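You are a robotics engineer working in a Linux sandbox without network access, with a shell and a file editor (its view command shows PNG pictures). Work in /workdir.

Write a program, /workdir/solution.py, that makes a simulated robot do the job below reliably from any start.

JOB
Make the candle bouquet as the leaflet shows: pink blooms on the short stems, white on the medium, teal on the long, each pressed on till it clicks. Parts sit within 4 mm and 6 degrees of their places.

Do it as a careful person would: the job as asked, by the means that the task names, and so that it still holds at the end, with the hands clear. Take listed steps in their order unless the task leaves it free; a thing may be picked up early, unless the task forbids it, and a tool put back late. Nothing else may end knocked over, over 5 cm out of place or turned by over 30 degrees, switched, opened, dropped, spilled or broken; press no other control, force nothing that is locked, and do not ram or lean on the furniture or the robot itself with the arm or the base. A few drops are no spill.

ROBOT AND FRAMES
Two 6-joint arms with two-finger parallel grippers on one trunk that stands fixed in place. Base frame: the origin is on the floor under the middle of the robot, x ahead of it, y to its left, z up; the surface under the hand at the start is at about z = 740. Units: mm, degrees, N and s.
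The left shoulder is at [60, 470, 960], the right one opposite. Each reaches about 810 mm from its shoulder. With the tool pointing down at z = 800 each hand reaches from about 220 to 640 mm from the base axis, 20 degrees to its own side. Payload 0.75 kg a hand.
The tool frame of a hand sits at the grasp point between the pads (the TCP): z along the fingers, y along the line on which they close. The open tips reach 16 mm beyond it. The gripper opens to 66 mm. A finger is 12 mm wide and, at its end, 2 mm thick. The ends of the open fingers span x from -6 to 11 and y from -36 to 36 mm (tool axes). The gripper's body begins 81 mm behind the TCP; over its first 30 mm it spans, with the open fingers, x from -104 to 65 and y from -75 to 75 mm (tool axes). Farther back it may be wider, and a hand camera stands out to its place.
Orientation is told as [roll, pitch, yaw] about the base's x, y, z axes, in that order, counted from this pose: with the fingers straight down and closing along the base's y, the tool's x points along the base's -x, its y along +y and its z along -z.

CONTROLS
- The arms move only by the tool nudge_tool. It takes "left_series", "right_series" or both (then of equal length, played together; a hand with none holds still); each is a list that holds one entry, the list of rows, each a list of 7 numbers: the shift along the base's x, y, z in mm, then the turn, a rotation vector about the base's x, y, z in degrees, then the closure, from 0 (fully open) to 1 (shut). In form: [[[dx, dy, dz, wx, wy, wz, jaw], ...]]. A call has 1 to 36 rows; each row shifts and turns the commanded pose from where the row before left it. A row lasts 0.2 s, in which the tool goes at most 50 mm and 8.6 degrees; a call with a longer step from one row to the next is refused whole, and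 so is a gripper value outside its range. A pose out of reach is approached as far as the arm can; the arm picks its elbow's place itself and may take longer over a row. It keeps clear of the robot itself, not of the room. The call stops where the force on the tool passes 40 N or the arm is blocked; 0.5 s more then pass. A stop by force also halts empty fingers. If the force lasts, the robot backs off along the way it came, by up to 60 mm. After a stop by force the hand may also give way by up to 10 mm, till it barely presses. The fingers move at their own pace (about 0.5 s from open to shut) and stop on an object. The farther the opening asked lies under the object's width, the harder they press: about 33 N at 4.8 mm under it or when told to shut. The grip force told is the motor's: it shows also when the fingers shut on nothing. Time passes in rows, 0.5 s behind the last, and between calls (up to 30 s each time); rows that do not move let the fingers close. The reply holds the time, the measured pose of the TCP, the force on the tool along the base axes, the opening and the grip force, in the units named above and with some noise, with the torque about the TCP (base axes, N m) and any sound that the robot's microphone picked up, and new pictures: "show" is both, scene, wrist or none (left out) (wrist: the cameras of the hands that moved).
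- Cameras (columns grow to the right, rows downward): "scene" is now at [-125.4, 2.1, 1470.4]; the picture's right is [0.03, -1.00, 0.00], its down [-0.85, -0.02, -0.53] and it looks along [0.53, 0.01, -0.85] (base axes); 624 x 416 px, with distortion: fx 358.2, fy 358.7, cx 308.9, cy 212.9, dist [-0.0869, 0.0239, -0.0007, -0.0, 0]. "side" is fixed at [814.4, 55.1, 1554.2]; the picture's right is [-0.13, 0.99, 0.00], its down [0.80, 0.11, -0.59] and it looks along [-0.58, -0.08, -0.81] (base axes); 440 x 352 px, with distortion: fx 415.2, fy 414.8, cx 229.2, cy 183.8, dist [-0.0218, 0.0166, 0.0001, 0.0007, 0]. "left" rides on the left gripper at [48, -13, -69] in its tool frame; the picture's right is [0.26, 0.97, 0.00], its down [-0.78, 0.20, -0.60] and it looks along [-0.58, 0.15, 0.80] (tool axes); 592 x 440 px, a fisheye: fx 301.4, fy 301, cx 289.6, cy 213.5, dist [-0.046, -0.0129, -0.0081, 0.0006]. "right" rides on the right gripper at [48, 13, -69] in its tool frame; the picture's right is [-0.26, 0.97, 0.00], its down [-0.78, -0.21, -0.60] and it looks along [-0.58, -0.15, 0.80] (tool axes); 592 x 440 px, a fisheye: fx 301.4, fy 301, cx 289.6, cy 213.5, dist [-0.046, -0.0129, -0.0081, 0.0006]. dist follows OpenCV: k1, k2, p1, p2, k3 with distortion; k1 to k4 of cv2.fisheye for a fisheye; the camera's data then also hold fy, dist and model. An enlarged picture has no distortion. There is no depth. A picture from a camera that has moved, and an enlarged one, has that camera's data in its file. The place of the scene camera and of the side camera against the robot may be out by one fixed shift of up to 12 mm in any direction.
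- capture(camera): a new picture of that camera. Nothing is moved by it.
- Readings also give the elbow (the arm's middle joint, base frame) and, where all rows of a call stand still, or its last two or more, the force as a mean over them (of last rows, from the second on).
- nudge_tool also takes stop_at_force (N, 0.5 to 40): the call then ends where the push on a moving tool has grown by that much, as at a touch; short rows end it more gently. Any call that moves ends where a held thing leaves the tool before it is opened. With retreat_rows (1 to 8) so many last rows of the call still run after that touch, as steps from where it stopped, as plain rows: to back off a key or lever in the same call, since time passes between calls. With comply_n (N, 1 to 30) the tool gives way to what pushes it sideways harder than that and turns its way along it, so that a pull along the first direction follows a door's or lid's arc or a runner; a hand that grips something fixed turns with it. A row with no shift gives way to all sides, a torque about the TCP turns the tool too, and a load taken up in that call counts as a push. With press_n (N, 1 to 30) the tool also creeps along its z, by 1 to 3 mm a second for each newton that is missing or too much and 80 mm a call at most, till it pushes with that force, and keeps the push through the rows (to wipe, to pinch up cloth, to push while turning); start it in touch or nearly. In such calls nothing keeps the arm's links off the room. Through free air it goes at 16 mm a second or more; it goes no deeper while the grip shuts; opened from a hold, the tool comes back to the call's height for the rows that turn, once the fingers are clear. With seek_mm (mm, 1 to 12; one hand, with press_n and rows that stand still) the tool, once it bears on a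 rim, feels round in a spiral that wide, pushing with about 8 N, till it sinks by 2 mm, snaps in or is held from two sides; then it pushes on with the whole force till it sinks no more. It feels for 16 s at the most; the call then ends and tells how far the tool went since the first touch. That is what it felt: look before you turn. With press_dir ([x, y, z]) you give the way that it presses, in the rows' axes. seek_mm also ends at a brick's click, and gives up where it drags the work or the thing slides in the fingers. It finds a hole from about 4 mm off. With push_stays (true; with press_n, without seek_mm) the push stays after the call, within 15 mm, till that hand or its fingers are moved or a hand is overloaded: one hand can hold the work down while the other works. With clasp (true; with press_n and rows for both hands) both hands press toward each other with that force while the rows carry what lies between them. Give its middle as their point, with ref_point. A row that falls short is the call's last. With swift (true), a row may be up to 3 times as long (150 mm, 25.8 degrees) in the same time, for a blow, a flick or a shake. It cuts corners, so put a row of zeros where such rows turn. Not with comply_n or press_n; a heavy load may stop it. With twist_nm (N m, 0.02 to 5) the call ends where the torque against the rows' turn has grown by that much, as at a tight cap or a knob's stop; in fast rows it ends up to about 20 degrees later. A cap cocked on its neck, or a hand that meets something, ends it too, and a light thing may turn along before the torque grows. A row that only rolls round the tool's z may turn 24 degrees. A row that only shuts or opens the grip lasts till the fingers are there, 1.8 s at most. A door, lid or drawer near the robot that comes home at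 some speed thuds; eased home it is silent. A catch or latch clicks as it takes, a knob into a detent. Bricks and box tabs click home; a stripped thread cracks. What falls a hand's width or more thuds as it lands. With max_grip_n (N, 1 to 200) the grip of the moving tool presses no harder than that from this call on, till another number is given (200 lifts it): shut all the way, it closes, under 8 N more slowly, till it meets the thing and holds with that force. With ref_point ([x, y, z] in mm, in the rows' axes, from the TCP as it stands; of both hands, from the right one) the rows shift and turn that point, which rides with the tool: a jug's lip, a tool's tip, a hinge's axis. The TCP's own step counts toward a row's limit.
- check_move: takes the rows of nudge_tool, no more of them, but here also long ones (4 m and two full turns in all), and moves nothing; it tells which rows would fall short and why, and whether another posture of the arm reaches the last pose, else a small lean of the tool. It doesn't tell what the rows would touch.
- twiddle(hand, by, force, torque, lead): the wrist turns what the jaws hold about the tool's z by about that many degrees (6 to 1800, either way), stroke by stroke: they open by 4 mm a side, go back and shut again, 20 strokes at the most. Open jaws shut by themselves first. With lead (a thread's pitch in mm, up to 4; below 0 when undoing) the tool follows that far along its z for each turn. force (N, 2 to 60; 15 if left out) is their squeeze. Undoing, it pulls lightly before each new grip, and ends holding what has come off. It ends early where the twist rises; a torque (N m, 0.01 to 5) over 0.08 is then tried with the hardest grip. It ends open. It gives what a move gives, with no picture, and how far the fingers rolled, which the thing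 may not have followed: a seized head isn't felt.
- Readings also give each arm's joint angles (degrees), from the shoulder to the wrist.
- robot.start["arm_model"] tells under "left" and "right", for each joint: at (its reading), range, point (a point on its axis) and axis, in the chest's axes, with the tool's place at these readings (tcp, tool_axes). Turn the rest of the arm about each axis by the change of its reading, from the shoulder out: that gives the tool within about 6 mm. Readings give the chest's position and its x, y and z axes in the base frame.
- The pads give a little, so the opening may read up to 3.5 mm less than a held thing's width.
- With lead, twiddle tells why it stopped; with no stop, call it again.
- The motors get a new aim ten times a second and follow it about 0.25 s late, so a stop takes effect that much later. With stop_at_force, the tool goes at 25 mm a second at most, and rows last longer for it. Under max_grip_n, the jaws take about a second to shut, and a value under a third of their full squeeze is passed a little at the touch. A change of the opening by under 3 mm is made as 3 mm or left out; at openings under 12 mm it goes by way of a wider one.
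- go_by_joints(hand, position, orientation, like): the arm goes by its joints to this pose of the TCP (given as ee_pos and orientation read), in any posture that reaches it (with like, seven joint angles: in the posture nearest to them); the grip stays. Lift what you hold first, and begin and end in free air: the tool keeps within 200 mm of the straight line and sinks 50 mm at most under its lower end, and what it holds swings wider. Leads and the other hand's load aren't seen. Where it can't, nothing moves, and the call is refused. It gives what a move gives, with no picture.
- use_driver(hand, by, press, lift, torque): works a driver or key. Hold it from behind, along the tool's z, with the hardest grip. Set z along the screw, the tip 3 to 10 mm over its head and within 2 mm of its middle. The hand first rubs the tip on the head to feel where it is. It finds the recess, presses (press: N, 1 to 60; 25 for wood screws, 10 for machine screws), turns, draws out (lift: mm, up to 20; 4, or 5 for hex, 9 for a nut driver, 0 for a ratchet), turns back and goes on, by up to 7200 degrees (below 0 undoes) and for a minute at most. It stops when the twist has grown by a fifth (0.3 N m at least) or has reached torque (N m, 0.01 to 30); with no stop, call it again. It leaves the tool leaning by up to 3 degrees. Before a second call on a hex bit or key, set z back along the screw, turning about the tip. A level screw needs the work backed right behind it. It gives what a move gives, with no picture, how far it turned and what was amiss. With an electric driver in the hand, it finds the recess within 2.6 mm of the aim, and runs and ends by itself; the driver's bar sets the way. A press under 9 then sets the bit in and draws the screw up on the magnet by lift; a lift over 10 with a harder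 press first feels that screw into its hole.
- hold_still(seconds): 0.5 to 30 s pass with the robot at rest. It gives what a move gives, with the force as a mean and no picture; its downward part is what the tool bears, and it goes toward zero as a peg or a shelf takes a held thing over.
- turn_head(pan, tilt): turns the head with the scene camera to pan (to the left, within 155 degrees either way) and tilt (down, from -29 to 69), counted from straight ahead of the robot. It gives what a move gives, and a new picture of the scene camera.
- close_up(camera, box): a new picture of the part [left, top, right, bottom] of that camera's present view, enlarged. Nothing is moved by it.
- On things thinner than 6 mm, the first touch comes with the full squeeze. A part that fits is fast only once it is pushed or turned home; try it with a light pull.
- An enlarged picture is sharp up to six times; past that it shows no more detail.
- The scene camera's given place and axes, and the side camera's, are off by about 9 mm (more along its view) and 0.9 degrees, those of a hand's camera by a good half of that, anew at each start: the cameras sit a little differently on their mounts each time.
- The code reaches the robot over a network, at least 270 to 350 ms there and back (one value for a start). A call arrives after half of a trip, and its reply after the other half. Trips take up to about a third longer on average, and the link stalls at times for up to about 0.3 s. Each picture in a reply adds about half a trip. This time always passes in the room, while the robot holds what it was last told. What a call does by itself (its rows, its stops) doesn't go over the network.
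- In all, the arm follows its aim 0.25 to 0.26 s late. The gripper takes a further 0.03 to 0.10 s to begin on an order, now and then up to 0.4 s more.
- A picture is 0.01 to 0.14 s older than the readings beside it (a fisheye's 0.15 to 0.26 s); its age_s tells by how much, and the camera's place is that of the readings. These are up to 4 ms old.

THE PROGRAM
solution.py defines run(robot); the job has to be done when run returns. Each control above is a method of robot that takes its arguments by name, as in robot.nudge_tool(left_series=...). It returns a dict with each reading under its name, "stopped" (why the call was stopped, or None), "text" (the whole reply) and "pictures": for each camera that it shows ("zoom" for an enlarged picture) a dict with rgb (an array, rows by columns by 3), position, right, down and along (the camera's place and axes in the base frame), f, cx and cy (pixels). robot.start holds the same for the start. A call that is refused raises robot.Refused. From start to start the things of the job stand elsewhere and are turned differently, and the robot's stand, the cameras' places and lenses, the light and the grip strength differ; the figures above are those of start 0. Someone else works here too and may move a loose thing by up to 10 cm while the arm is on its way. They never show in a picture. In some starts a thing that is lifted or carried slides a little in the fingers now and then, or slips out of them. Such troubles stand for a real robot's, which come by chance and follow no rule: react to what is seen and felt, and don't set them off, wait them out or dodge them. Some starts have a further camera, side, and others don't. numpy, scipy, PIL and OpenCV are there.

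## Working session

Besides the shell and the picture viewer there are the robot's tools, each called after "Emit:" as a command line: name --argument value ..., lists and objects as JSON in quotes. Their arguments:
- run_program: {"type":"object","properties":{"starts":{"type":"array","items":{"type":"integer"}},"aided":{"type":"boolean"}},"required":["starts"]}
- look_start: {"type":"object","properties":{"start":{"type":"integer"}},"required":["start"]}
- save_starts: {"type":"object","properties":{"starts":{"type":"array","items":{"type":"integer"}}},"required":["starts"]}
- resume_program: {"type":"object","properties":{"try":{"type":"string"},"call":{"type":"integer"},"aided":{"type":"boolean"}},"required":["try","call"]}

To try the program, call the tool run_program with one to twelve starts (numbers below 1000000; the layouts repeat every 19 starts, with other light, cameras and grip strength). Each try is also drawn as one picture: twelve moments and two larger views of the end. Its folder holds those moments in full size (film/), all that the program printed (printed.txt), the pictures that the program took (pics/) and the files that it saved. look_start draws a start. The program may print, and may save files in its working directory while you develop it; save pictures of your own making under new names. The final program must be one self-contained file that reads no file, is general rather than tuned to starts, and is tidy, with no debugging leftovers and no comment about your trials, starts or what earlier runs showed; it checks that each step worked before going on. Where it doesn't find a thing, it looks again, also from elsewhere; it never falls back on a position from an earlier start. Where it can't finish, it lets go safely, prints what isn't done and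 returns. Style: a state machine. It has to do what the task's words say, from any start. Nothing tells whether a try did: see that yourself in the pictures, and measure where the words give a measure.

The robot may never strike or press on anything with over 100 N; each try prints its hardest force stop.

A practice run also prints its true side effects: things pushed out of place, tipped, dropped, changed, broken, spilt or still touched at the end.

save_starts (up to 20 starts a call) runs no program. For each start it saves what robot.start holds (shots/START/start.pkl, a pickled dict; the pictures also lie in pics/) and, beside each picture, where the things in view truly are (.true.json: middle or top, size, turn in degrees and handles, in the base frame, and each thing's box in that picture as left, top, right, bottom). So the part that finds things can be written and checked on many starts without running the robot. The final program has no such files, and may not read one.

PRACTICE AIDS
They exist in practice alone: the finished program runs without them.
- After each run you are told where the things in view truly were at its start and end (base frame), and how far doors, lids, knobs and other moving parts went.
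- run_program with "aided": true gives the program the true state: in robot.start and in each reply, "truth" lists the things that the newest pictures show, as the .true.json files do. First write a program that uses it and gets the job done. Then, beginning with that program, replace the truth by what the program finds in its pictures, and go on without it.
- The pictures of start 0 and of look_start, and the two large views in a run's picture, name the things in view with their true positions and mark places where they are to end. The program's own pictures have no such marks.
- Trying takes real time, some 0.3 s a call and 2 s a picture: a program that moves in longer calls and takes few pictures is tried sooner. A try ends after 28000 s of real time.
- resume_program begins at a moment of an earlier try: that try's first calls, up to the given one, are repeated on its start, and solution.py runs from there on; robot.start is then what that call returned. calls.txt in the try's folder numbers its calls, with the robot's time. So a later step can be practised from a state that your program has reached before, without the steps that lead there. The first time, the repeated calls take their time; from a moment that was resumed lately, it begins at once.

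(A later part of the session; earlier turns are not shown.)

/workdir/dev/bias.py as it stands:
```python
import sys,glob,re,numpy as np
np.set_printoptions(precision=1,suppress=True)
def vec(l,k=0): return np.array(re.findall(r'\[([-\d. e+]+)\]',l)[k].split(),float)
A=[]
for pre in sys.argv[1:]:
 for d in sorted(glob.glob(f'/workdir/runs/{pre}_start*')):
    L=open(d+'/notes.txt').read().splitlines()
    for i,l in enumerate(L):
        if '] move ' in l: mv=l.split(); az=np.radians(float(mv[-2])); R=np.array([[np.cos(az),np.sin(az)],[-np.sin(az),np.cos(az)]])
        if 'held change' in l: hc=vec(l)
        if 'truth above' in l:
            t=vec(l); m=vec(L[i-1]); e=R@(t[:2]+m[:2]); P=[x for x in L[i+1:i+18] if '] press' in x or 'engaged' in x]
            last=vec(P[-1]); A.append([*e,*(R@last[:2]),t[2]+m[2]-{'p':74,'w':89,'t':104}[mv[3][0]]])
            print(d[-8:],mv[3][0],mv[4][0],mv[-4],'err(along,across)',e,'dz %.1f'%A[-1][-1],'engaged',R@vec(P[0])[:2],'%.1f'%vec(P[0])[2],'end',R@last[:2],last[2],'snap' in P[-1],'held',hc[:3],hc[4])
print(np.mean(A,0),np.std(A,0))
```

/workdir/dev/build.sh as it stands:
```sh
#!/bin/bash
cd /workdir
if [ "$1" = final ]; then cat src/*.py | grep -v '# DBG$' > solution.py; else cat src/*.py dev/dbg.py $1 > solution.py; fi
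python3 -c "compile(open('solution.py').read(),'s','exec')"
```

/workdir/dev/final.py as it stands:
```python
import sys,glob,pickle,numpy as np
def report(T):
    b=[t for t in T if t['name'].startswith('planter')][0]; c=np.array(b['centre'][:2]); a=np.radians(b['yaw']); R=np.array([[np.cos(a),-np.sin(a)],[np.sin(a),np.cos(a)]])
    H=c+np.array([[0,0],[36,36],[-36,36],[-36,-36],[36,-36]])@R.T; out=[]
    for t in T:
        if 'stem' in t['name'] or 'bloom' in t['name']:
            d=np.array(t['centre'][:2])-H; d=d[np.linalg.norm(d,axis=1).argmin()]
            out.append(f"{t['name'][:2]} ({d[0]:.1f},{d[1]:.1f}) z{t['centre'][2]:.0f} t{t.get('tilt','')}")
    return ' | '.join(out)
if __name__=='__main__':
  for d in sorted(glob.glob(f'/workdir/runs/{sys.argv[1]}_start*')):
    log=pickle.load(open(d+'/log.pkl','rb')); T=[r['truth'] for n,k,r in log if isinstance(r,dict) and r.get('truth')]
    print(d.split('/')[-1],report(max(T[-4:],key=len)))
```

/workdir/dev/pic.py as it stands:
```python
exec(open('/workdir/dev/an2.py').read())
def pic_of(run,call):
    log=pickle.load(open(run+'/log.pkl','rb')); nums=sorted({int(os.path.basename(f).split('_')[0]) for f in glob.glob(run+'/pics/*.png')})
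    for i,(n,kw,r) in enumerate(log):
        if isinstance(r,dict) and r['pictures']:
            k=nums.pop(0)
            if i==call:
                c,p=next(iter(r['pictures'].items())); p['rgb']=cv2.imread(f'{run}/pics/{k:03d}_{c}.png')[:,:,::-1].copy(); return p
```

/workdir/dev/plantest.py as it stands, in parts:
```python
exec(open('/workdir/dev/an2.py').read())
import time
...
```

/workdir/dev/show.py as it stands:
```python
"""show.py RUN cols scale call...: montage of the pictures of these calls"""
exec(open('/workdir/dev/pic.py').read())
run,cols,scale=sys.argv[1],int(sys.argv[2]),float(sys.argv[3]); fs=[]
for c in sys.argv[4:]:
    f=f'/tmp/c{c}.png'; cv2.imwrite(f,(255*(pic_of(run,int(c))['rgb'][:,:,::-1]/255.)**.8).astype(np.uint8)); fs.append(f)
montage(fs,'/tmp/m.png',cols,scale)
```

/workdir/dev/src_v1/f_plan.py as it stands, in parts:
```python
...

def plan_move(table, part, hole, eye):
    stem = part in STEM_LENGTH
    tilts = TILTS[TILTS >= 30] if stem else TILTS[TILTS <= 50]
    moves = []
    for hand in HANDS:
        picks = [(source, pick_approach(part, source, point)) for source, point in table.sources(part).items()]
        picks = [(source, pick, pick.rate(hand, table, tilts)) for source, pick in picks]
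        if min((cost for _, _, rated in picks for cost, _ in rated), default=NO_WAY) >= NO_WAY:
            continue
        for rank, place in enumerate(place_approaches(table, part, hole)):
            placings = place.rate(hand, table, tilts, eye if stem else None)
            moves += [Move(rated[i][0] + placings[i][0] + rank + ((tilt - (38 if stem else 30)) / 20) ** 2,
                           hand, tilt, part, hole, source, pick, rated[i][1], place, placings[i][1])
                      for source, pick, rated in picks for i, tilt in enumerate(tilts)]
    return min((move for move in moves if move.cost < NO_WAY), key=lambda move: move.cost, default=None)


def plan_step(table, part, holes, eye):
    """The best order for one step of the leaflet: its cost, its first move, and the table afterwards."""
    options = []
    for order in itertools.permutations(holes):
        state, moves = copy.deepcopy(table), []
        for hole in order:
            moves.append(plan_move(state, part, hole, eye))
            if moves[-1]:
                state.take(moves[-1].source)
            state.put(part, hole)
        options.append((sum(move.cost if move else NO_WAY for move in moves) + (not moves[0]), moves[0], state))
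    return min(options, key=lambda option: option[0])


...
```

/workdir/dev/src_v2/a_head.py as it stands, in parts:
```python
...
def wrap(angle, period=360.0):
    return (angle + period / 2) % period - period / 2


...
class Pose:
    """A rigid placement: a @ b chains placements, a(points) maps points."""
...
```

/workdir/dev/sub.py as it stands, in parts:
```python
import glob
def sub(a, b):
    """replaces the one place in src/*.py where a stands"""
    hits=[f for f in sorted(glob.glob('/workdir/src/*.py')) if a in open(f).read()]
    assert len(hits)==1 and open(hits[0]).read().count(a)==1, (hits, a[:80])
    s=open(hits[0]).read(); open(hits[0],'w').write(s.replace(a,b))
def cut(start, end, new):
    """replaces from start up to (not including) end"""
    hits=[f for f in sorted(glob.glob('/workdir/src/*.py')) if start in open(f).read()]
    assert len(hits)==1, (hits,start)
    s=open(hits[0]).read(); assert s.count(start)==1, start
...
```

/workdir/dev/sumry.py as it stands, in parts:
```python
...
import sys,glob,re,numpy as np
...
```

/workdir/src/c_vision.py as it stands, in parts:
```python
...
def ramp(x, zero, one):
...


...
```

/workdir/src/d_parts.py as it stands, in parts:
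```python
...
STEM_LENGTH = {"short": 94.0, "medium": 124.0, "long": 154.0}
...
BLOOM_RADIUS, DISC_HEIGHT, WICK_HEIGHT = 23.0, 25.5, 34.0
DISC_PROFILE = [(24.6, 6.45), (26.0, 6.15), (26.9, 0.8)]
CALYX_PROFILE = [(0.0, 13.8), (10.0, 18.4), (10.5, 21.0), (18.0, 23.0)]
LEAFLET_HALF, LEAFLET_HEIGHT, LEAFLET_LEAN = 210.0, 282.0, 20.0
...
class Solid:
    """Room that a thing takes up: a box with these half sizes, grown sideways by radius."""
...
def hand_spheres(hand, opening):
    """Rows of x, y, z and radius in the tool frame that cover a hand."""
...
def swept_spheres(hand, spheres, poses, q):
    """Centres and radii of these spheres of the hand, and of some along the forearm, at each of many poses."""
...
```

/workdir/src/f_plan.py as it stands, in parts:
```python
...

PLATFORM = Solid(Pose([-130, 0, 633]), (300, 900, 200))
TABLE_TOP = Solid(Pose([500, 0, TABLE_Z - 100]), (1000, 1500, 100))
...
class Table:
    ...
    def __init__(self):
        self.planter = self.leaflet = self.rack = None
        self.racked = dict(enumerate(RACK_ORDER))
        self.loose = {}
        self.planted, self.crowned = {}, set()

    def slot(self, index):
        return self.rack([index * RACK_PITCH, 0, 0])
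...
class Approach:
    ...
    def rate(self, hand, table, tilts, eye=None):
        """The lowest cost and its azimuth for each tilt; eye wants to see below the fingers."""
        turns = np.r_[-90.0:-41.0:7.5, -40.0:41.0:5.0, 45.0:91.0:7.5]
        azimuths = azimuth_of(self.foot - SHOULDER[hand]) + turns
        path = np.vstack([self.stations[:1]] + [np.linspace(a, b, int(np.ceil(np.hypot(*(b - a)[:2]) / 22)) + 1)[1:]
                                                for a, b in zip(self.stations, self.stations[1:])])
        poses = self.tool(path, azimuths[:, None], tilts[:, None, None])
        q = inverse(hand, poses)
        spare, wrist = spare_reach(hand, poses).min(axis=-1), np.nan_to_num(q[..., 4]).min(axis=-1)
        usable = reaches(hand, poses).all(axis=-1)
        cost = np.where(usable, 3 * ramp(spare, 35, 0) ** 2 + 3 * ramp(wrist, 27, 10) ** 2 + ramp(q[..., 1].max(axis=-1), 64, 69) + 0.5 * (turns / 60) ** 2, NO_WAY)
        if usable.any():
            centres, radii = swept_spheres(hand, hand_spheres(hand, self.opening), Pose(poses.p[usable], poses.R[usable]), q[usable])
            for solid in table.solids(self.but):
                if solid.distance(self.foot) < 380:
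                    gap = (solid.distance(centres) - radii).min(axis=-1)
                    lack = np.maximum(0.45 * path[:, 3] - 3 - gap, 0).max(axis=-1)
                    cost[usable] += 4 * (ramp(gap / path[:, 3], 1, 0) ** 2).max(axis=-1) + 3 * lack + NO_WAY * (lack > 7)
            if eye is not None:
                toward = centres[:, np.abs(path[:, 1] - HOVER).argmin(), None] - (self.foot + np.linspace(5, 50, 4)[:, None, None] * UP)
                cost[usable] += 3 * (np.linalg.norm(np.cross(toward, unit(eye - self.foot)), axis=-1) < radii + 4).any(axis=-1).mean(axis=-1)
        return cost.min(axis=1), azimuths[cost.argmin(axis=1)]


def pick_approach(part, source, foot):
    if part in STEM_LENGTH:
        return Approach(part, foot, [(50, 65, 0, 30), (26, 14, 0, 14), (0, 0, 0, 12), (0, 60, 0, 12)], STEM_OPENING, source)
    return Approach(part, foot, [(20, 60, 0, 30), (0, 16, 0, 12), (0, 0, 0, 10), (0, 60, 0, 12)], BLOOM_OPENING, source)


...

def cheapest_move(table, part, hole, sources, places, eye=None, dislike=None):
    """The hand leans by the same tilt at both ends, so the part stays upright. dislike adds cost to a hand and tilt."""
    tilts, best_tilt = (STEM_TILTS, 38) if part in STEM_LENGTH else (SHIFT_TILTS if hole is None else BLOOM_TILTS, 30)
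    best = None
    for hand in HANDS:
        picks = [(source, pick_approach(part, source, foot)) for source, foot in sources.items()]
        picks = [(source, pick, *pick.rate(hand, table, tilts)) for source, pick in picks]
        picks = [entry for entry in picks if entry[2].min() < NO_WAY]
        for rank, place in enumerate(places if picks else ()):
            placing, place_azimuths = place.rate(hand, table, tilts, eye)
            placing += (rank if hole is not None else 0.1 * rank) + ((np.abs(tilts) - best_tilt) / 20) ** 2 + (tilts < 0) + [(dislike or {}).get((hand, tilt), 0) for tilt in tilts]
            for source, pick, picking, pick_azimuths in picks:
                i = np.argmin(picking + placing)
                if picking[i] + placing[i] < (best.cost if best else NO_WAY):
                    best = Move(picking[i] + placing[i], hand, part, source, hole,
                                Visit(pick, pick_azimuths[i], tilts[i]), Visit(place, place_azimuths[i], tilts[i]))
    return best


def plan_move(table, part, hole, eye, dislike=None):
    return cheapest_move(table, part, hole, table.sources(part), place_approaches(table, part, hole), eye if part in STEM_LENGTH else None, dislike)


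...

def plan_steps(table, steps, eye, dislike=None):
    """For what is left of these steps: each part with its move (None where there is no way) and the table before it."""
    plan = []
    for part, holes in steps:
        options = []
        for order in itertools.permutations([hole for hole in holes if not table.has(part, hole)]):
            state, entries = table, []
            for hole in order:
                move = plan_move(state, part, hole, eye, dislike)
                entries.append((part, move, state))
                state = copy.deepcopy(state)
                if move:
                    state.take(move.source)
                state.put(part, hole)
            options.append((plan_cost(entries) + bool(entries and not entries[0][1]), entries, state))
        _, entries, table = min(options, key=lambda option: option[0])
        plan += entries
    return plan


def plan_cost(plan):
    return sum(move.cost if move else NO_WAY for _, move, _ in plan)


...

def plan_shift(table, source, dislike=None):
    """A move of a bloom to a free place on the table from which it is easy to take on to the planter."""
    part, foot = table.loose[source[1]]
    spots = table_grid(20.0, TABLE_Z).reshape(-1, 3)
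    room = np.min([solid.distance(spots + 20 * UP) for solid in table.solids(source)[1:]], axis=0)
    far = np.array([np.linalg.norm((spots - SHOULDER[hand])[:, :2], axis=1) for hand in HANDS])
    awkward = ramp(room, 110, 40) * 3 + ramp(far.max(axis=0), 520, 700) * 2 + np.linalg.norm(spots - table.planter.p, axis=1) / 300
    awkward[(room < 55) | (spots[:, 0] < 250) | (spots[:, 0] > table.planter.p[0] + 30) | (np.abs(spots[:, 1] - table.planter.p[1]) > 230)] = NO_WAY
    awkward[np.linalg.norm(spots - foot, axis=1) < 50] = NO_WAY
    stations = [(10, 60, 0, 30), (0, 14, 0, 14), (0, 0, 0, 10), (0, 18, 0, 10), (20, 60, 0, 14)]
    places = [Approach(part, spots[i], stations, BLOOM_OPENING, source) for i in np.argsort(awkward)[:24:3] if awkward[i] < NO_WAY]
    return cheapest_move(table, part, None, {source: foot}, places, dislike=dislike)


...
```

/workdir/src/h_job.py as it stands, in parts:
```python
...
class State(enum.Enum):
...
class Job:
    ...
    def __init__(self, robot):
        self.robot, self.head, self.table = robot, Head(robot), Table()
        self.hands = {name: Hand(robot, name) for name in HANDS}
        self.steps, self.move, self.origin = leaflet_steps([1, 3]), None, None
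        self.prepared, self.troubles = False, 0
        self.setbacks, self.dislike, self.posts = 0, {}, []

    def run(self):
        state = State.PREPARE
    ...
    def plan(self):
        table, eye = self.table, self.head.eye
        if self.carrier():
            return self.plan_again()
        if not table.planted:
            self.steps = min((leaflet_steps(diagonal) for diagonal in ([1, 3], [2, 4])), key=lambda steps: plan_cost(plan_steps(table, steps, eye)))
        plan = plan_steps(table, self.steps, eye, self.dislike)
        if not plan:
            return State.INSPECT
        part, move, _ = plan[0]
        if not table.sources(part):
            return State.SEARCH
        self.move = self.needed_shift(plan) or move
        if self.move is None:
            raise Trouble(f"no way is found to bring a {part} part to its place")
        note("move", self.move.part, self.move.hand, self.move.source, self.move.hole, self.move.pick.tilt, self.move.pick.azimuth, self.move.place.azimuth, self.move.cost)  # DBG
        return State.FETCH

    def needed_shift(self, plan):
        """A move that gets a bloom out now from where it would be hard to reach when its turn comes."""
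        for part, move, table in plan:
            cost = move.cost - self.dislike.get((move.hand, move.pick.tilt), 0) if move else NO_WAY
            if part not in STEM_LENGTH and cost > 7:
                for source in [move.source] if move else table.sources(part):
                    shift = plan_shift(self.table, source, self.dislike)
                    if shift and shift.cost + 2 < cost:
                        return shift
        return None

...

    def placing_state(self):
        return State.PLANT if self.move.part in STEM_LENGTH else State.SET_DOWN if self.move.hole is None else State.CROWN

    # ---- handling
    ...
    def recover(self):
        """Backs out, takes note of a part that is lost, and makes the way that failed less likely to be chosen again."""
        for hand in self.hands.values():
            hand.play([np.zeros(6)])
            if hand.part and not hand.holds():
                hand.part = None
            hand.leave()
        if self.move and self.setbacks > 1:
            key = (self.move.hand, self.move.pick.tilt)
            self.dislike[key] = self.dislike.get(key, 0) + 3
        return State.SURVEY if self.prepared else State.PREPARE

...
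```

```bash
cd /workdir && python3 - <<'EOF'
import sys; sys.path.insert(0,'/workdir/dev')
from sub import *
sub('PLATFORM = Solid(Pose([-130, 0, 633]), (300, 900, 200))','PLATFORM = Solid(Pose([-130, 0, 633]), (314, 900, 214))  # the robot\'s own, with the margin that the arms keep')
sub('DISC_PROFILE = [(24.6, 6.45), (26.0, 6.15), (26.9, 0.8)]','DISC_PROFILE = [(24.4, 6.36), (25.8, 6.07), (26.7, 0.8)]')
sub('CALYX_PROFILE = [(0.0, 13.8), (10.0, 18.4),','CALYX_PROFILE = [(0.0, 13.55), (10.0, 18.1),')
sub('[(20, 60, 0, 30), (0, 16, 0, 12), (0, 0, 0, 10), (0, 60, 0, 12)]','[(20, 65, 0, 30), (0, 25, 0, 12), (0, 0, 0, 10), (0, 60, 0, 12)]')
sub('''        self.planted, self.crowned = {}, set()
''','''        self.planted, self.crowned = {}, set()
        self.failed = []
''')
sub('''        if usable.any():
            centres, radii = swept_spheres(hand, hand_spheres(hand, self.opening)''','''        for name, visit in table.failed:
            if name == hand and np.linalg.norm(visit.approach.foot - self.foot) < 15:
                cost += 0.7 + 2.5 * ramp(np.abs(wrap(azimuths - visit.azimuth)), 25, 0) * ramp(np.abs(tilts - visit.tilt), 25, 0)[:, None]
        if usable.any():
            centres, radii = swept_spheres(hand, hand_spheres(hand, self.opening)''')
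sub('places, eye=None, dislike=None):','places, eye=None):')
sub(' so the part stays upright. dislike adds cost to a hand and tilt."""',' so the part stays upright."""')
sub(' + [(dislike or {}).get((hand, tilt), 0) for tilt in tilts]','')
sub('def plan_move(table, part, hole, eye, dislike=None):','def plan_move(table, part, hole, eye):')
sub('eye if part in STEM_LENGTH else None, dislike)','eye if part in STEM_LENGTH else None)')
sub('def plan_steps(table, steps, eye, dislike=None):','def plan_steps(table, steps, eye):')
sub('plan_move(state, part, hole, eye, dislike)','plan_move(state, part, hole, eye)')
sub('def plan_shift(table, source, dislike=None):','def plan_shift(table, source):')
sub('places, dislike=dislike)','places)')
sub('self.setbacks, self.dislike, self.posts = 0, {}, []\n\n    def run','self.setbacks, self.attempt, self.posts = 0, None, []\n\n    def run')
sub('self.setbacks, self.dislike, self.posts = 0, {}, []\n        return','self.setbacks, self.attempt, self.posts, self.table.failed = 0, None, [], []\n        return')
sub('plan_steps(table, self.steps, eye, self.dislike)','plan_steps(table, self.steps, eye)')
sub('move.cost - self.dislike.get((move.hand, move.pick.tilt), 0) if move','move.cost if move')
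sub('plan_shift(self.table, source, self.dislike)','plan_shift(self.table, source)')
sub('''        if self.move and self.setbacks > 1:
            key = (self.move.hand, self.move.pick.tilt)
            self.dislike[key] = self.dislike.get(key, 0) + 3
''','''        if self.attempt:
            self.table.failed.append((self.move.hand, self.attempt))
            self.attempt = None
''')
sub('''self.move.cost)  # DBG
        return State.FETCH''','''self.move.cost)  # DBG
        self.attempt = self.move.pick
        return State.FETCH''')
sub('''    def placing_state(self):
''','''    def placing_state(self):
        self.attempt = self.move.place
''')
EOF
grep -n dislike src/*.py; OMP_NUM_THREADS=1 python3 dev/plantest.py | cut -c1-250; dev/build.sh
```

```text
0 13s |sL40 -76>-77 c2d34|sL30 -1>10 c1d34|pL35 -78>-52 c1|pR35 9>54 c1|mL35 -72>-71 c0d34|mL30 -64>-38 c0d34|wR40 -7>57 c1|wR35 114>48 c1|lL35 -6>-57 c2d25|tR40 95>52 c1
1 15s |sR35 52>76 c1d34|sR30 63>-12 c2d34|pR35 70>51 c1|pR30 92>38 c1|mR40 50>90 c0d34|mL35 -18>-71 c0d34|wR35 -7>45 c1|wR35 64>59 c1|lL35 -60>-29 c2d25|tR40 75>39 c1
2 12s |sL40 -76>-74 c2d34|sL40 -77>-75 c1d34|pR40 -9>17 c1|pL40 -68>-50 c4|mL50 -63>-69 c3d16|mL35 -60>-65 c0d34|wL30 -81>-55 c1|wR40 83>22 c5|lL35 -18>-49 c2d25|tR40 76>62 c1
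3 12s |sR40 53>79 c2d34|sL30 -11>9 c1d34|pL35 -26>-44 c1|pR35 -15>64 c1|mL35 -72>-67 c0d34|mL30 -64>-44 c0d34|wR40 14>56 c1|wR35 99>47 c1|lL35 -16>-58 c2d25|tL35 -89>-48 c1
4 11s |sL40 -76>-83 c2d34|sL30 -67>13 c2d34|pR35 3>36 c1|pR35 -16>55 c1|mL30 -49>-67 c0d34|mL35 -22>-79 c0d34|wR40 -3>50 c1|wR50 64>25 c4|lL35 -34>-43 c2d25|tR40 9>55 c1
5 15s |sR30 71>-12 c2d34|sR35 52>87 c2d34|pR40 79>27 c1|pR40 7>23 c1|mR35 63>79 c0d34|mL35 -17>-70 c0d34|wR35 68>55 c1|wR30 61>49 c1|lL35 -68>-98 c2d25|tR40 126>32 c2
6 15s |sR30 71>-8 c2d34|sR35 52>88 c2d34|pR35 70>32 c1|pR35 93>23 c1|mR35 63>76 c0d34|mL35 -17>-78 c0d34|wR40 -14>33 c1|wR35 111>26 c1|lL35 -68>-46 c2d25|tL25 -73>-61 c2
7 10s |sL30 -1>19 c1d34|sL30 -2>9 c2d34|pL40 -75>-66 c1|pR35 66>53 c1|mL35 -64>-72 c0d34|mL30 -56>-61 c0d34|wR40 4>58 c1|wR40 5>49 c1|lL30 -28>-41 c2d25|tR40 -9>53 c1
8 9s |sL40 -70>-81 c2d34|sL40 -65>-72 c1d34|pL35 -56>-51 c1|pR45 84>33 c1|mL40 -62>-83 c0d34|mL30 -59>-66 c0d34|wL40 -5>-51 c1|wR40 65>48 c1|lL35 -51>-42 c2d25|tR25 76>48 c1
9 12s |sL40 -76>-84 c2d34|sL35 -7>-74 c1d34|pR35 69>52 c1|pR40 1>80 c1|mL35 -68>-79 c0d34|mL30 -55>-74 c0d34|wR35 57>58 c1|wR35 -0>49 c1|lL35 -18>-54 c2d25|tR40 -6>64 c1
10 10s |sL35 -76>-68 c1d34|sL40 -71>-84 c2d34|pR35 102>58 c1|pL30 -153>-43 c2|mL40 -66>-78 c0d34|mL30 3>-74 c0d34|wR40 11>60 c1|wL35 -101>-49 c1|lL30 -54>-53 c2d25|tR35 13>61 c1
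11 10s |sL35 -75>31 c2d34|sL40 -65>-79 c2d34|pL35 -42>-66 c1|pR35 90>63 c2|mL40 -62>-72 c0d34|mL30 -59>-68 c0d34|wL35 -83>-67 c1|wL30 -98>-43 c1|lL30 -46>-42 c2d25|tR50 5>62 c2
12 9s |sL40 -70>-87 c1d34|sL40 -65>-87 c2d34|pR40 97>55 c1|pR40 8>31 c1|mL40 -62>-83 c0d34|mL30 -59>-66 c0d34|wL35 -47>-51 c1|wL40 -8>-78 c1|lL35 -51>-42 c2d25|tR35 68>51 c1
13 10s |sR30 63>-17 c1d34|sR40 44>75 c1d34|pR40 3>70 c1|pR35 -13>31 c1|mR50 76>62 c1d34|mL45 -70>-59 c0d34|wR40 -10>53 c1|wR35 -27>22 c1|lL50 -62>-38 c5d16|tR40 44>30 c1
14 15s |sR40 53>90 c2d34|sL40 -76>-82 c2d34|pR35 53>35 c1|pR35 77>23 c1|mL30 -12>-90 c1d34|mL30 -64>-76 c0d34|wR35 46>32 c1|wR35 78>37 c1|lL35 -16>-86 c2d16|tR40 66>32 c1
15 9s |sR40 44>66 c1d34|sR50 36>63 c2d34|pR40 54>38 c1|pR35 26>31 c1|mR60 33>60 c2d34|mL40 -62>-56 c0d34|wR40 1>44 c1|wR35 9>35 c1|lL50 -59>-58 c5d16|tR40 -13>40 c1
16 14s |sR35 40>151 c1d34|sR40 36>85 c2d34|pR40 -23>31 c1|pR40 -12>25 c1|mL35 -25>-89 c0d34|mR35 54>82 c0d34|wR40 4>22 c1|wR30 64>54 c1|lL35 -54>-73 c2d16|tR35 103>78 c1
17 10s |sL40 -71>-78 c1d34|sL40 -67>-83 c2d34|pR35 -10>32 c1|pL40 -71>-28 c1|mL35 -64>-74 c0d34|mL30 -56>-62 c0d34|wR35 58>47 c1|wR40 76>72 c1|lL35 -48>-38 c2d25|tR40 2>42 c1
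18 12s |sR40 53>74 c1d34|sL30 -11>14 c2d34|pR35 98>49 c1|pR40 -8>57 c1|mL30 -12>-58 c0d34|mL30 -64>-48 c0d34|wL35 -98>-43 c1|wR35 78>55 c1|lL35 -16>-63 c2d16|tL35 -67>-43 c1
```

Emit:
run_program --starts '[0,1,3,4,6,7,8,9,10,11,12,14]' --aided true

```text
start 0: the program ran to its end; ended at 711 s after 413 calls; force stops 0; side effects: bouquet bloom short0 broken; bouquet bloom short1 broken; picture: runs/015_start0/film.png
truly, at the start (base frame, mm): planter block middle [455.0, 44.0, 770.0], turned 79.0 degrees; short stem middle [310.0, 210.0, 792.0], turned -90.0 degrees; short stem middle [355.0, 210.0, 792.0], turned -90.0 degrees; medium stem middle [399.0, 210.0, 807.0], turned -90.0 degrees; medium stem middle [445.0, 211.0, 807.0], turned -90.0 degrees; long stem middle [492.0, 209.0, 822.0], turned -90.0 degrees; pink bloom candle middle [309.0, -139.0, 753.0], turned 49.0 degrees; pink bloom candle middle [421.0, -117.0, 753.0], turned -10.0 degrees; white bloom candle middle [251.0, 26.0, 753.0], turned 3.0 degrees; white bloom candle middle [506.0, -233.0, 753.0], turned -73.0 degrees; teal bloom candle middle [316.0, -26.0, 753.0], turned 175.0 degrees; bouquet leaflet middle [665.0, -26.0, 873.0], turned -91.0 degrees
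truly, at the end (base frame, mm): planter block middle [454.0, 45.0, 770.0], turned 79.0 degrees; short stem middle [412.0, 16.0, 807.0], turned -94.0 degrees; short stem middle [497.0, 74.0, 807.0], turned -77.0 degrees; medium stem middle [427.0, 87.0, 822.0], turned -89.0 degrees; medium stem middle [484.0, 4.0, 822.0], turned -104.0 degrees; long stem middle [454.0, 45.0, 837.0], turned -92.0 degrees; pink bloom candle middle [497.0, 76.0, 858.0], turned 100.0 degrees; pink bloom candle middle [413.0, 14.0, 858.0], turned 35.0 degrees; white bloom candle middle [485.0, 5.0, 888.0], turned -58.0 degrees; white bloom candle middle [429.0, 87.0, 888.0], turned -10.0 degrees; teal bloom candle middle [453.0, 44.0, 918.0], turned 132.0 degrees
The bouquet is finished.
cpu 64 calls 413 time 707.3

start 1: the program ran to its end; ended at 732 s after 429 calls; force stops 0; side effects: none; picture: runs/015_start1/film.png
truly, at the start (base frame, mm): planter block middle [433.0, -36.0, 770.0], turned -71.0 degrees; short stem middle [310.0, 110.0, 792.0], turned -90.0 degrees; short stem middle [355.0, 110.0, 792.0], turned -90.0 degrees; medium stem middle [399.0, 110.0, 807.0], turned -90.0 degrees; medium stem middle [446.0, 111.0, 807.0], turned -90.0 degrees; long stem middle [492.0, 109.0, 822.0], turned -90.0 degrees; pink bloom candle middle [288.0, 57.0, 753.0], turned 89.0 degrees; pink bloom candle middle [316.0, -294.0, 753.0], turned -59.0 degrees; white bloom candle middle [315.0, -380.0, 753.0], turned 61.0 degrees; white bloom candle middle [492.0, -243.0, 753.0], turned 107.0 degrees; teal bloom candle middle [338.0, -189.0, 753.0], turned -82.0 degrees; bouquet leaflet middle [708.0, -82.0, 873.0], turned -74.0 degrees
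truly, at the end (base frame, mm): planter block middle [433.0, -36.0, 770.0], turned -70.0 degrees; short stem middle [479.0, -58.0, 807.0], turned -172.0 degrees; short stem middle [387.0, -15.0, 807.0], turned -159.0 degrees; medium stem middle [411.0, -83.0, 822.0], turned -62.0 degrees; medium stem middle [455.0, 9.0, 822.0], turned -80.0 degrees; long stem middle [433.0, -37.0, 837.0], turned -69.0 degrees; pink bloom candle middle [386.0, -16.0, 858.0], turned 52.0 degrees; pink bloom candle middle [479.0, -60.0, 858.0], turned -94.0 degrees; white bloom candle middle [409.0, -84.0, 888.0], turned 28.0 degrees; white bloom candle middle [454.0, 7.0, 888.0], turned 160.0 degrees; teal bloom candle middle [432.0, -39.0, 918.0], turned -98.0 degrees
Trouble: the planter isn't where it was seen
The bouquet is finished.
cpu 70 calls 429 time 728.8

start 3: the program ran to its end; ended at 784 s after 456 calls; force stops 0; side effects: none; picture: runs/015_start3/film.png
truly, at the start (base frame, mm): planter block middle [452.0, 28.0, 770.0], turned -105.0 degrees; short stem middle [310.0, 160.0, 792.0], turned -90.0 degrees; short stem middle [355.0, 160.0, 792.0], turned -90.0 degrees; medium stem middle [399.0, 160.0, 807.0], turned -90.0 degrees; medium stem middle [446.0, 161.0, 807.0], turned -90.0 degrees; long stem middle [492.0, 159.0, 822.0], turned -90.0 degrees; pink bloom candle middle [468.0, -281.0, 753.0], turned 62.0 degrees; pink bloom candle middle [376.0, -94.0, 753.0], turned -115.0 degrees; white bloom candle middle [370.0, -170.0, 753.0], turned 168.0 degrees; white bloom candle middle [263.0, -257.0, 753.0], turned 96.0 degrees; teal bloom candle middle [281.0, -114.0, 753.0], turned -128.0 degrees; bouquet leaflet middle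 [709.0, -76.0, 873.0], turned -71.0 degrees
truly, at the end (base frame, mm): planter block middle [452.0, 28.0, 770.0], turned -104.0 degrees; short stem middle [407.0, 2.0, 807.0], turned -67.0 degrees; short stem middle [495.0, 55.0, 807.0], turned -69.0 degrees; medium stem middle [425.0, 71.0, 822.0], turned -142.0 degrees; medium stem middle [477.0, -15.0, 822.0], turned -73.0 degrees; long stem middle [450.0, 28.0, 837.0], turned -130.0 degrees; pink bloom candle middle [405.0, 2.0, 858.0], turned 146.0 degrees; pink bloom candle middle [495.0, 56.0, 858.0], turned -150.0 degrees; white bloom candle middle [424.0, 70.0, 888.0], turned -150.0 degrees; white bloom candle middle [476.0, -13.0, 888.0], turned 47.0 degrees; teal bloom candle middle [448.0, 28.0, 918.0], turned -89.0 degrees
Trouble: the pink part isn't where it was seen
Trouble: the bloom doesn't click home
The bouquet is finished.
cpu 74 calls 456 time 780.2

start 4: the program ran to its end; ended at 753 s after 442 calls; force stops 0; side effects: none; picture: runs/015_start4/film.png
truly, at the start (base frame, mm): planter block middle [401.0, 23.0, 770.0], turned -176.0 degrees; short stem middle [410.0, 110.0, 792.0], turned -90.0 degrees; short stem middle [455.0, 110.0, 792.0], turned -90.0 degrees; medium stem middle [499.0, 110.0, 807.0], turned -90.0 degrees; medium stem middle [546.0, 111.0, 807.0], turned -90.0 degrees; long stem middle [592.0, 109.0, 822.0], turned -90.0 degrees; pink bloom candle middle [340.0, -376.0, 753.0], turned 100.0 degrees; pink bloom candle middle [538.0, -159.0, 753.0], turned -121.0 degrees; white bloom candle middle [459.0, -225.0, 753.0], turned -50.0 degrees; white bloom candle middle [574.0, 25.0, 753.0], turned -61.0 degrees; teal bloom candle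 middle [348.0, -238.0, 753.0], turned -147.0 degrees
truly, at the end (base frame, mm): planter block middle [401.0, 23.0, 770.0], turned -176.0 degrees; short stem middle [361.0, 56.0, 807.0], turned -99.0 degrees; short stem middle [439.0, -11.0, 807.0], turned -91.0 degrees; medium stem middle [434.0, 60.0, 822.0], turned -92.0 degrees; medium stem middle [367.0, -17.0, 822.0], turned -122.0 degrees; long stem middle [401.0, 22.0, 837.0], turned -98.0 degrees; pink bloom candle middle [440.0, -12.0, 858.0], turned 167.0 degrees; pink bloom candle middle [360.0, 56.0, 858.0], turned -63.0 degrees; white bloom candle middle [366.0, -18.0, 888.0], turned -67.0 degrees; white bloom candle middle [434.0, 59.0, 888.0], turned -94.0 degrees; teal bloom candle middle [402.0, 20.0, 918.0], turned -100.0 degrees
The bouquet is finished.
cpu 66 calls 442 time 749.5

start 6: the program ran to its end; ended at 847 s after 456 calls; force stops 0; side effects: none; picture: runs/015_start6/film.png
truly, at the start (base frame, mm): planter block middle [360.0, -80.0, 770.0], turned -90.0 degrees; short stem middle [260.0, 110.0, 792.0], turned -90.0 degrees; short stem middle [305.0, 110.0, 792.0], turned -90.0 degrees; medium stem middle [349.0, 110.0, 807.0], turned -90.0 degrees; medium stem middle [396.0, 111.0, 807.0], turned -90.0 degrees; long stem middle [442.0, 109.0, 822.0], turned -90.0 degrees; pink bloom candle middle [269.0, -193.0, 753.0], turned 39.0 degrees; pink bloom candle middle [310.0, -293.0, 753.0], turned 16.0 degrees; white bloom candle middle [480.0, -72.0, 753.0], turned 104.0 degrees; white bloom candle middle [405.0, -374.0, 753.0], turned -26.0 degrees; teal bloom candle middle [388.0, 29.0, 753.0], turned -80.0 degrees; bouquet leaflet middle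 [665.0, -59.0, 873.0], turned -90.0 degrees
truly, at the end (base frame, mm): planter block middle [359.0, -81.0, 770.0], turned -90.0 degrees; short stem middle [396.0, -45.0, 807.0], turned -177.0 degrees; short stem middle [323.0, -117.0, 807.0], turned -132.0 degrees; medium stem middle [394.0, -117.0, 822.0], turned -78.0 degrees; medium stem middle [323.0, -44.0, 822.0], turned -155.0 degrees; long stem middle [359.0, -79.0, 837.0], turned -83.0 degrees; pink bloom candle middle [396.0, -47.0, 858.0], turned -33.0 degrees; pink bloom candle middle [323.0, -118.0, 858.0], turned -53.0 degrees; white bloom candle middle [321.0, -43.0, 888.0], turned 34.0 degrees; white bloom candle middle [393.0, -119.0, 888.0], turned -47.0 degrees; teal bloom candle middle [358.0, -78.0, 918.0], turned -73.0 degrees
Trouble: the pink part isn't where it was seen
Trouble: the pink part isn't where it was seen
Trouble: the white part isn't where it was seen
Trouble: the white part isn't where it was seen
The bouquet is finished.
cpu 89 calls 456 time 842.6

start 7: the program ran to its end; ended at 724 s after 418 calls; force stops 0; side effects: none; picture: runs/015_start7/film.png
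truly, at the start (base frame, mm): planter block middle [455.0, 58.0, 770.0], turned 6.0 degrees; short stem middle [360.0, 210.0, 792.0], turned -90.0 degrees; short stem middle [405.0, 210.0, 792.0], turned -90.0 degrees; medium stem middle [449.0, 210.0, 807.0], turned -90.0 degrees; medium stem middle [496.0, 211.0, 807.0], turned -90.0 degrees; long stem middle [542.0, 209.0, 822.0], turned -90.0 degrees; pink bloom candle middle [293.0, -184.0, 753.0], turned -55.0 degrees; pink bloom candle middle [508.0, -75.0, 753.0], turned 13.0 degrees; white bloom candle middle [434.0, -159.0, 753.0], turned 110.0 degrees; white bloom candle middle [355.0, -269.0, 753.0], turned 65.0 degrees; teal bloom candle middle [483.0, -267.0, 753.0], turned -134.0 degrees; bouquet leaflet middle [742.0, 29.0, 873.0], turned -86.0 degrees
truly, at the end (base frame, mm): planter block middle [455.0, 59.0, 770.0], turned 5.0 degrees; short stem middle [487.0, 98.0, 807.0], turned -67.0 degrees; short stem middle [422.0, 19.0, 807.0], turned -76.0 degrees; medium stem middle [414.0, 91.0, 822.0], turned -100.0 degrees; medium stem middle [493.0, 26.0, 822.0], turned -99.0 degrees; long stem middle [454.0, 57.0, 837.0], turned -85.0 degrees; pink bloom candle middle [485.0, 99.0, 858.0], turned -40.0 degrees; pink bloom candle middle [423.0, 17.0, 858.0], turned 51.0 degrees; white bloom candle middle [491.0, 26.0, 888.0], turned 154.0 degrees; white bloom candle middle [413.0, 90.0, 888.0], turned 116.0 degrees; teal bloom candle middle [452.0, 56.0, 918.0], turned -73.0 degrees
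The bouquet is finished.
cpu 60 calls 418 time 719.9

start 8: the program ran to its end; ended at 735 s after 418 calls; force stops 0; side effects: none; picture: runs/015_start8/film.png
truly, at the start (base frame, mm): planter block middle [422.0, 13.0, 770.0], turned 94.0 degrees; short stem middle [310.0, 260.0, 792.0], turned -90.0 degrees; short stem middle [355.0, 260.0, 792.0], turned -90.0 degrees; medium stem middle [399.0, 260.0, 807.0], turned -90.0 degrees; medium stem middle [445.0, 261.0, 807.0], turned -90.0 degrees; long stem middle [492.0, 259.0, 822.0], turned -90.0 degrees; pink bloom candle middle [313.0, 182.0, 753.0], turned -96.0 degrees; pink bloom candle middle [327.0, -131.0, 753.0], turned -139.0 degrees; white bloom candle middle [448.0, 149.0, 753.0], turned 145.0 degrees; white bloom candle middle [410.0, -223.0, 753.0], turned 92.0 degrees; teal bloom candle middle [288.0, 31.0, 753.0], turned 47.0 degrees; bouquet leaflet middle [700.0, 92.0, 873.0], turned -72.0 degrees
truly, at the end (base frame, mm): planter block middle [421.0, 13.0, 770.0], turned 94.0 degrees; short stem middle [455.0, 51.0, 807.0], turned -89.0 degrees; short stem middle [387.0, -25.0, 807.0], turned -103.0 degrees; medium stem middle [384.0, 47.0, 822.0], turned -111.0 degrees; medium stem middle [459.0, -20.0, 822.0], turned -98.0 degrees; long stem middle [420.0, 13.0, 837.0], turned -81.0 degrees; pink bloom candle middle [454.0, 50.0, 858.0], turned -162.0 degrees; pink bloom candle middle [387.0, -23.0, 858.0], turned -145.0 degrees; white bloom candle middle [458.0, -19.0, 888.0], turned 99.0 degrees; white bloom candle middle [386.0, 49.0, 888.0], turned 134.0 degrees; teal bloom candle middle [418.0, 13.0, 918.0], turned 44.0 degrees; silicone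 plug middle [500.0, -613.0, 753.0], turned -90.0 degrees
The bouquet is finished.
cpu 60 calls 418 time 731.5

start 9: the program ran to its end; ended at 683 s after 403 calls; force stops 0; side effects: none; picture: runs/015_start9/film.png
truly, at the start (base frame, mm): planter block middle [403.0, -5.0, 770.0], turned -7.0 degrees; short stem middle [360.0, 160.0, 792.0], turned -90.0 degrees; short stem middle [405.0, 160.0, 792.0], turned -90.0 degrees; medium stem middle [449.0, 160.0, 807.0], turned -90.0 degrees; medium stem middle [495.0, 161.0, 807.0], turned -90.0 degrees; long stem middle [542.0, 159.0, 822.0], turned -90.0 degrees; pink bloom candle middle [325.0, -294.0, 753.0], turned -165.0 degrees; pink bloom candle middle [423.0, -210.0, 753.0], turned -55.0 degrees; white bloom candle middle [558.0, -89.0, 753.0], turned 80.0 degrees; white bloom candle middle [568.0, -181.0, 753.0], turned 89.0 degrees; teal bloom candle middle [435.0, -303.0, 753.0], turned 113.0 degrees; bouquet leaflet middle [762.0, -23.0, 873.0], turned -98.0 degrees
truly, at the end (base frame, mm): planter block middle [403.0, -4.0, 770.0], turned -7.0 degrees; short stem middle [443.0, 26.0, 807.0], turned -29.0 degrees; short stem middle [364.0, -36.0, 807.0], turned -102.0 degrees; medium stem middle [371.0, 35.0, 822.0], turned -99.0 degrees; medium stem middle [434.0, -45.0, 822.0], turned -110.0 degrees; long stem middle [402.0, -3.0, 837.0], turned -126.0 degrees; pink bloom candle middle [444.0, 25.0, 858.0], turned 179.0 degrees; pink bloom candle middle [365.0, -36.0, 858.0], turned -25.0 degrees; white bloom candle middle [370.0, 33.0, 888.0], turned 83.0 degrees; white bloom candle middle [432.0, -46.0, 888.0], turned 140.0 degrees; teal bloom candle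 middle [401.0, -2.0, 918.0], turned 164.0 degrees
The bouquet is finished.
cpu 65 calls 403 time 680.0

start 10: the program ran to its end; ended at 763 s after 431 calls; force stops 0; side effects: none; picture: runs/015_start10/film.png
truly, at the start (base frame, mm): planter block middle [421.0, 66.0, 770.0], turned -9.0 degrees; short stem middle [260.0, 260.0, 792.0], turned -90.0 degrees; short stem middle [305.0, 260.0, 792.0], turned -90.0 degrees; medium stem middle [349.0, 260.0, 807.0], turned -90.0 degrees; medium stem middle [395.0, 261.0, 807.0], turned -90.0 degrees; long stem middle [442.0, 259.0, 822.0], turned -90.0 degrees; pink bloom candle middle [218.0, 154.0, 753.0], turned -109.0 degrees; pink bloom candle middle [264.0, 1.0, 753.0], turned 20.0 degrees; white bloom candle middle [373.0, -198.0, 753.0], turned 41.0 degrees; white bloom candle middle [263.0, -131.0, 753.0], turned -23.0 degrees; teal bloom candle middle [411.0, -80.0, 753.0], turned -136.0 degrees; bouquet leaflet middle [651.0, 136.0, 873.0], turned -82.0 degrees
truly, at the end (base frame, mm): planter block middle [421.0, 66.0, 770.0], turned -9.0 degrees; short stem middle [462.0, 97.0, 807.0], turned -87.0 degrees; short stem middle [379.0, 37.0, 807.0], turned -104.0 degrees; medium stem middle [392.0, 108.0, 822.0], turned -160.0 degrees; medium stem middle [450.0, 26.0, 822.0], turned -98.0 degrees; long stem middle [422.0, 67.0, 837.0], turned -92.0 degrees; pink bloom candle middle [461.0, 98.0, 858.0], turned -20.0 degrees; pink bloom candle middle [378.0, 38.0, 858.0], turned -25.0 degrees; white bloom candle middle [393.0, 109.0, 888.0], turned 31.0 degrees; white bloom candle middle [449.0, 27.0, 888.0], turned 23.0 degrees; teal bloom candle middle [423.0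, 69.0, 918.0], turned -87.0 degrees; silicone plug middle [450.0, -613.0, 753.0], turned -90.0 degrees; silicone plug middle [522.0, -613.0, 753.0], turned -90.0 degrees; silicone plug middle [450.0, -685.0, 753.0], turned -90.0 degrees
The bouquet is finished.
cpu 62 calls 431 time 758.6

start 11: the program ran to its end; ended at 746 s after 443 calls; force stops 0; side effects: none; picture: runs/015_start11/film.png
truly, at the start (base frame, mm): planter block middle [393.0, 165.0, 770.0], turned -88.0 degrees; short stem middle [310.0, 260.0, 792.0], turned -90.0 degrees; short stem middle [355.0, 260.0, 792.0], turned -90.0 degrees; medium stem middle [399.0, 260.0, 807.0], turned -90.0 degrees; medium stem middle [446.0, 261.0, 807.0], turned -90.0 degrees; long stem middle [492.0, 259.0, 822.0], turned -90.0 degrees; pink bloom candle middle [272.0, 119.0, 753.0], turned 57.0 degrees; pink bloom candle middle [465.0, -46.0, 753.0], turned -68.0 degrees; white bloom candle middle [296.0, 4.0, 753.0], turned 78.0 degrees; white bloom candle middle [351.0, -90.0, 753.0], turned -46.0 degrees; teal bloom candle middle [500.0, -220.0, 753.0], turned -62.0 degrees; bouquet leaflet middle [698.0, 136.0, 873.0], turned -85.0 degrees
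truly, at the end (base frame, mm): planter block middle [393.0, 165.0, 770.0], turned -88.0 degrees; short stem middle [426.0, 202.0, 807.0], turned -72.0 degrees; short stem middle [358.0, 127.0, 807.0], turned -160.0 degrees; medium stem middle [354.0, 200.0, 822.0], turned -160.0 degrees; medium stem middle [430.0, 131.0, 822.0], turned -99.0 degrees; long stem middle [394.0, 164.0, 837.0], turned -88.0 degrees; pink bloom candle middle [358.0, 125.0, 858.0], turned 31.0 degrees; pink bloom candle middle [425.0, 203.0, 858.0], turned -66.0 degrees; white bloom candle middle [430.0, 133.0, 888.0], turned 134.0 degrees; white bloom candle middle [353.0, 201.0, 888.0], turned -31.0 degrees; teal bloom candle middle [395.0, 164.0, 918.0], turned 10.0 degrees; silicone plug middle [500.0, -613.0, 753.0], turned -90.0 degrees
Trouble: the teal part isn't where it was seen
The bouquet is finished.
cpu 63 calls 443 time 742.3

start 12: the program ran to its end; ended at 724 s after 426 calls; force stops 0; side effects: bouquet stem middle0 on the floor; picture: runs/015_start12/film.png
truly, at the start (base frame, mm): planter block middle [403.0, 30.0, 770.0], turned -88.0 degrees; short stem middle [310.0, 260.0, 792.0], turned -90.0 degrees; short stem middle [355.0, 260.0, 792.0], turned -90.0 degrees; medium stem middle [399.0, 260.0, 807.0], turned -90.0 degrees; medium stem middle [446.0, 261.0, 807.0], turned -90.0 degrees; long stem middle [492.0, 259.0, 822.0], turned -90.0 degrees; pink bloom candle middle [284.0, -44.0, 753.0], turned -3.0 degrees; pink bloom candle middle [396.0, -155.0, 753.0], turned -100.0 degrees; white bloom candle middle [388.0, 163.0, 753.0], turned -133.0 degrees; white bloom candle middle [315.0, -117.0, 753.0], turned 177.0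 degrees; teal bloom candle middle [513.0, -110.0, 753.0], turned 156.0 degrees; bouquet leaflet middle [685.0, 130.0, 873.0], turned -85.0 degrees
truly, at the end (base frame, mm): planter block middle [394.0, 42.0, 770.0], turned -92.0 degrees; short stem middle [356.0, 6.0, 807.0], turned -106.0 degrees; short stem middle [432.0, 76.0, 807.0], turned -88.0 degrees; medium stem middle [423.0, 518.0, 5.0], turned 157.0 degrees; medium stem middle [429.0, 5.0, 822.0], turned -104.0 degrees; long stem middle [492.0, 259.0, 822.0], turned -90.0 degrees; pink bloom candle middle [433.0, 76.0, 858.0], turned -48.0 degrees; pink bloom candle middle [356.0, 5.0, 858.0], turned -79.0 degrees; white bloom candle middle [388.0, 163.0, 753.0], turned -133.0 degrees; white bloom candle middle [315.0, -117.0, 753.0], turned 177.0 degrees; teal bloom candle middle [513.0, -110.0, 753.0], turned 156.0 degrees; silicone plug middle [500.0, -613.0, 753.0], turned -90.0 degrees
Trouble: the stem doesn't go into its hole
Trouble: a part that is needed isn't seen anywhere
Trouble: a part that is needed isn't seen anywhere
Trouble: a part that is needed isn't seen anywhere
Trouble: a part that is needed isn't seen anywhere
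Trouble: a part that is needed isn't seen anywhere
Trouble: a part that is needed isn't seen anywhere
Trouble: a part that is needed isn't seen anywhere
Trouble: a part that is needed isn't seen anywhere
Trouble: a part that is needed isn't seen anywhere
Not done: medium stem, white bloom, white bloom, long stem, teal bloom
cpu 70 calls 426 time 724.1

start 14: the program ran to its end; ended at 729 s after 420 calls; force stops 0; side effects: none; picture: runs/015_start14/film.png
truly, at the start (base frame, mm): planter block middle [312.0, -85.0, 770.0], turned -46.0 degrees; short stem middle [310.0, 160.0, 792.0], turned -90.0 degrees; short stem middle [355.0, 160.0, 792.0], turned -90.0 degrees; medium stem middle [399.0, 160.0, 807.0], turned -90.0 degrees; medium stem middle [446.0, 161.0, 807.0], turned -90.0 degrees; long stem middle [492.0, 159.0, 822.0], turned -90.0 degrees; pink bloom candle middle [461.0, 62.0, 753.0], turned 13.0 degrees; pink bloom candle middle [446.0, -122.0, 753.0], turned 30.0 degrees; white bloom candle middle [618.0, -259.0, 753.0], turned -176.0 degrees; white bloom candle middle [296.0, -248.0, 753.0], turned -34.0 degrees; teal bloom candle middle [405.0, -219.0, 753.0], turned 54.0 degrees; bouquet leaflet middle [687.0, 17.0, 873.0], turned -80.0 degrees
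truly, at the end (base frame, mm): planter block middle [312.0, -85.0, 770.0], turned -45.0 degrees; short stem middle [260.0, -85.0, 807.0], turned -50.0 degrees; short stem middle [363.0, -86.0, 807.0], turned -97.0 degrees; medium stem middle [311.0, -137.0, 822.0], turned -100.0 degrees; medium stem middle [312.0, -35.0, 822.0], turned -105.0 degrees; long stem middle [311.0, -84.0, 837.0], turned -127.0 degrees; pink bloom candle middle [259.0, -86.0, 858.0], turned -8.0 degrees; pink bloom candle middle [362.0, -88.0, 858.0], turned -21.0 degrees; white bloom candle middle [312.0, -37.0, 888.0], turned -158.0 degrees; white bloom candle middle [310.0, -139.0, 888.0], turned -86.0 degrees; teal bloom candle middle [309.0, -83.0, 918.0], turned 18.0 degrees
Trouble: the white part isn't where it was seen
The bouquet is finished.
cpu 76 calls 420 time 725.7
```

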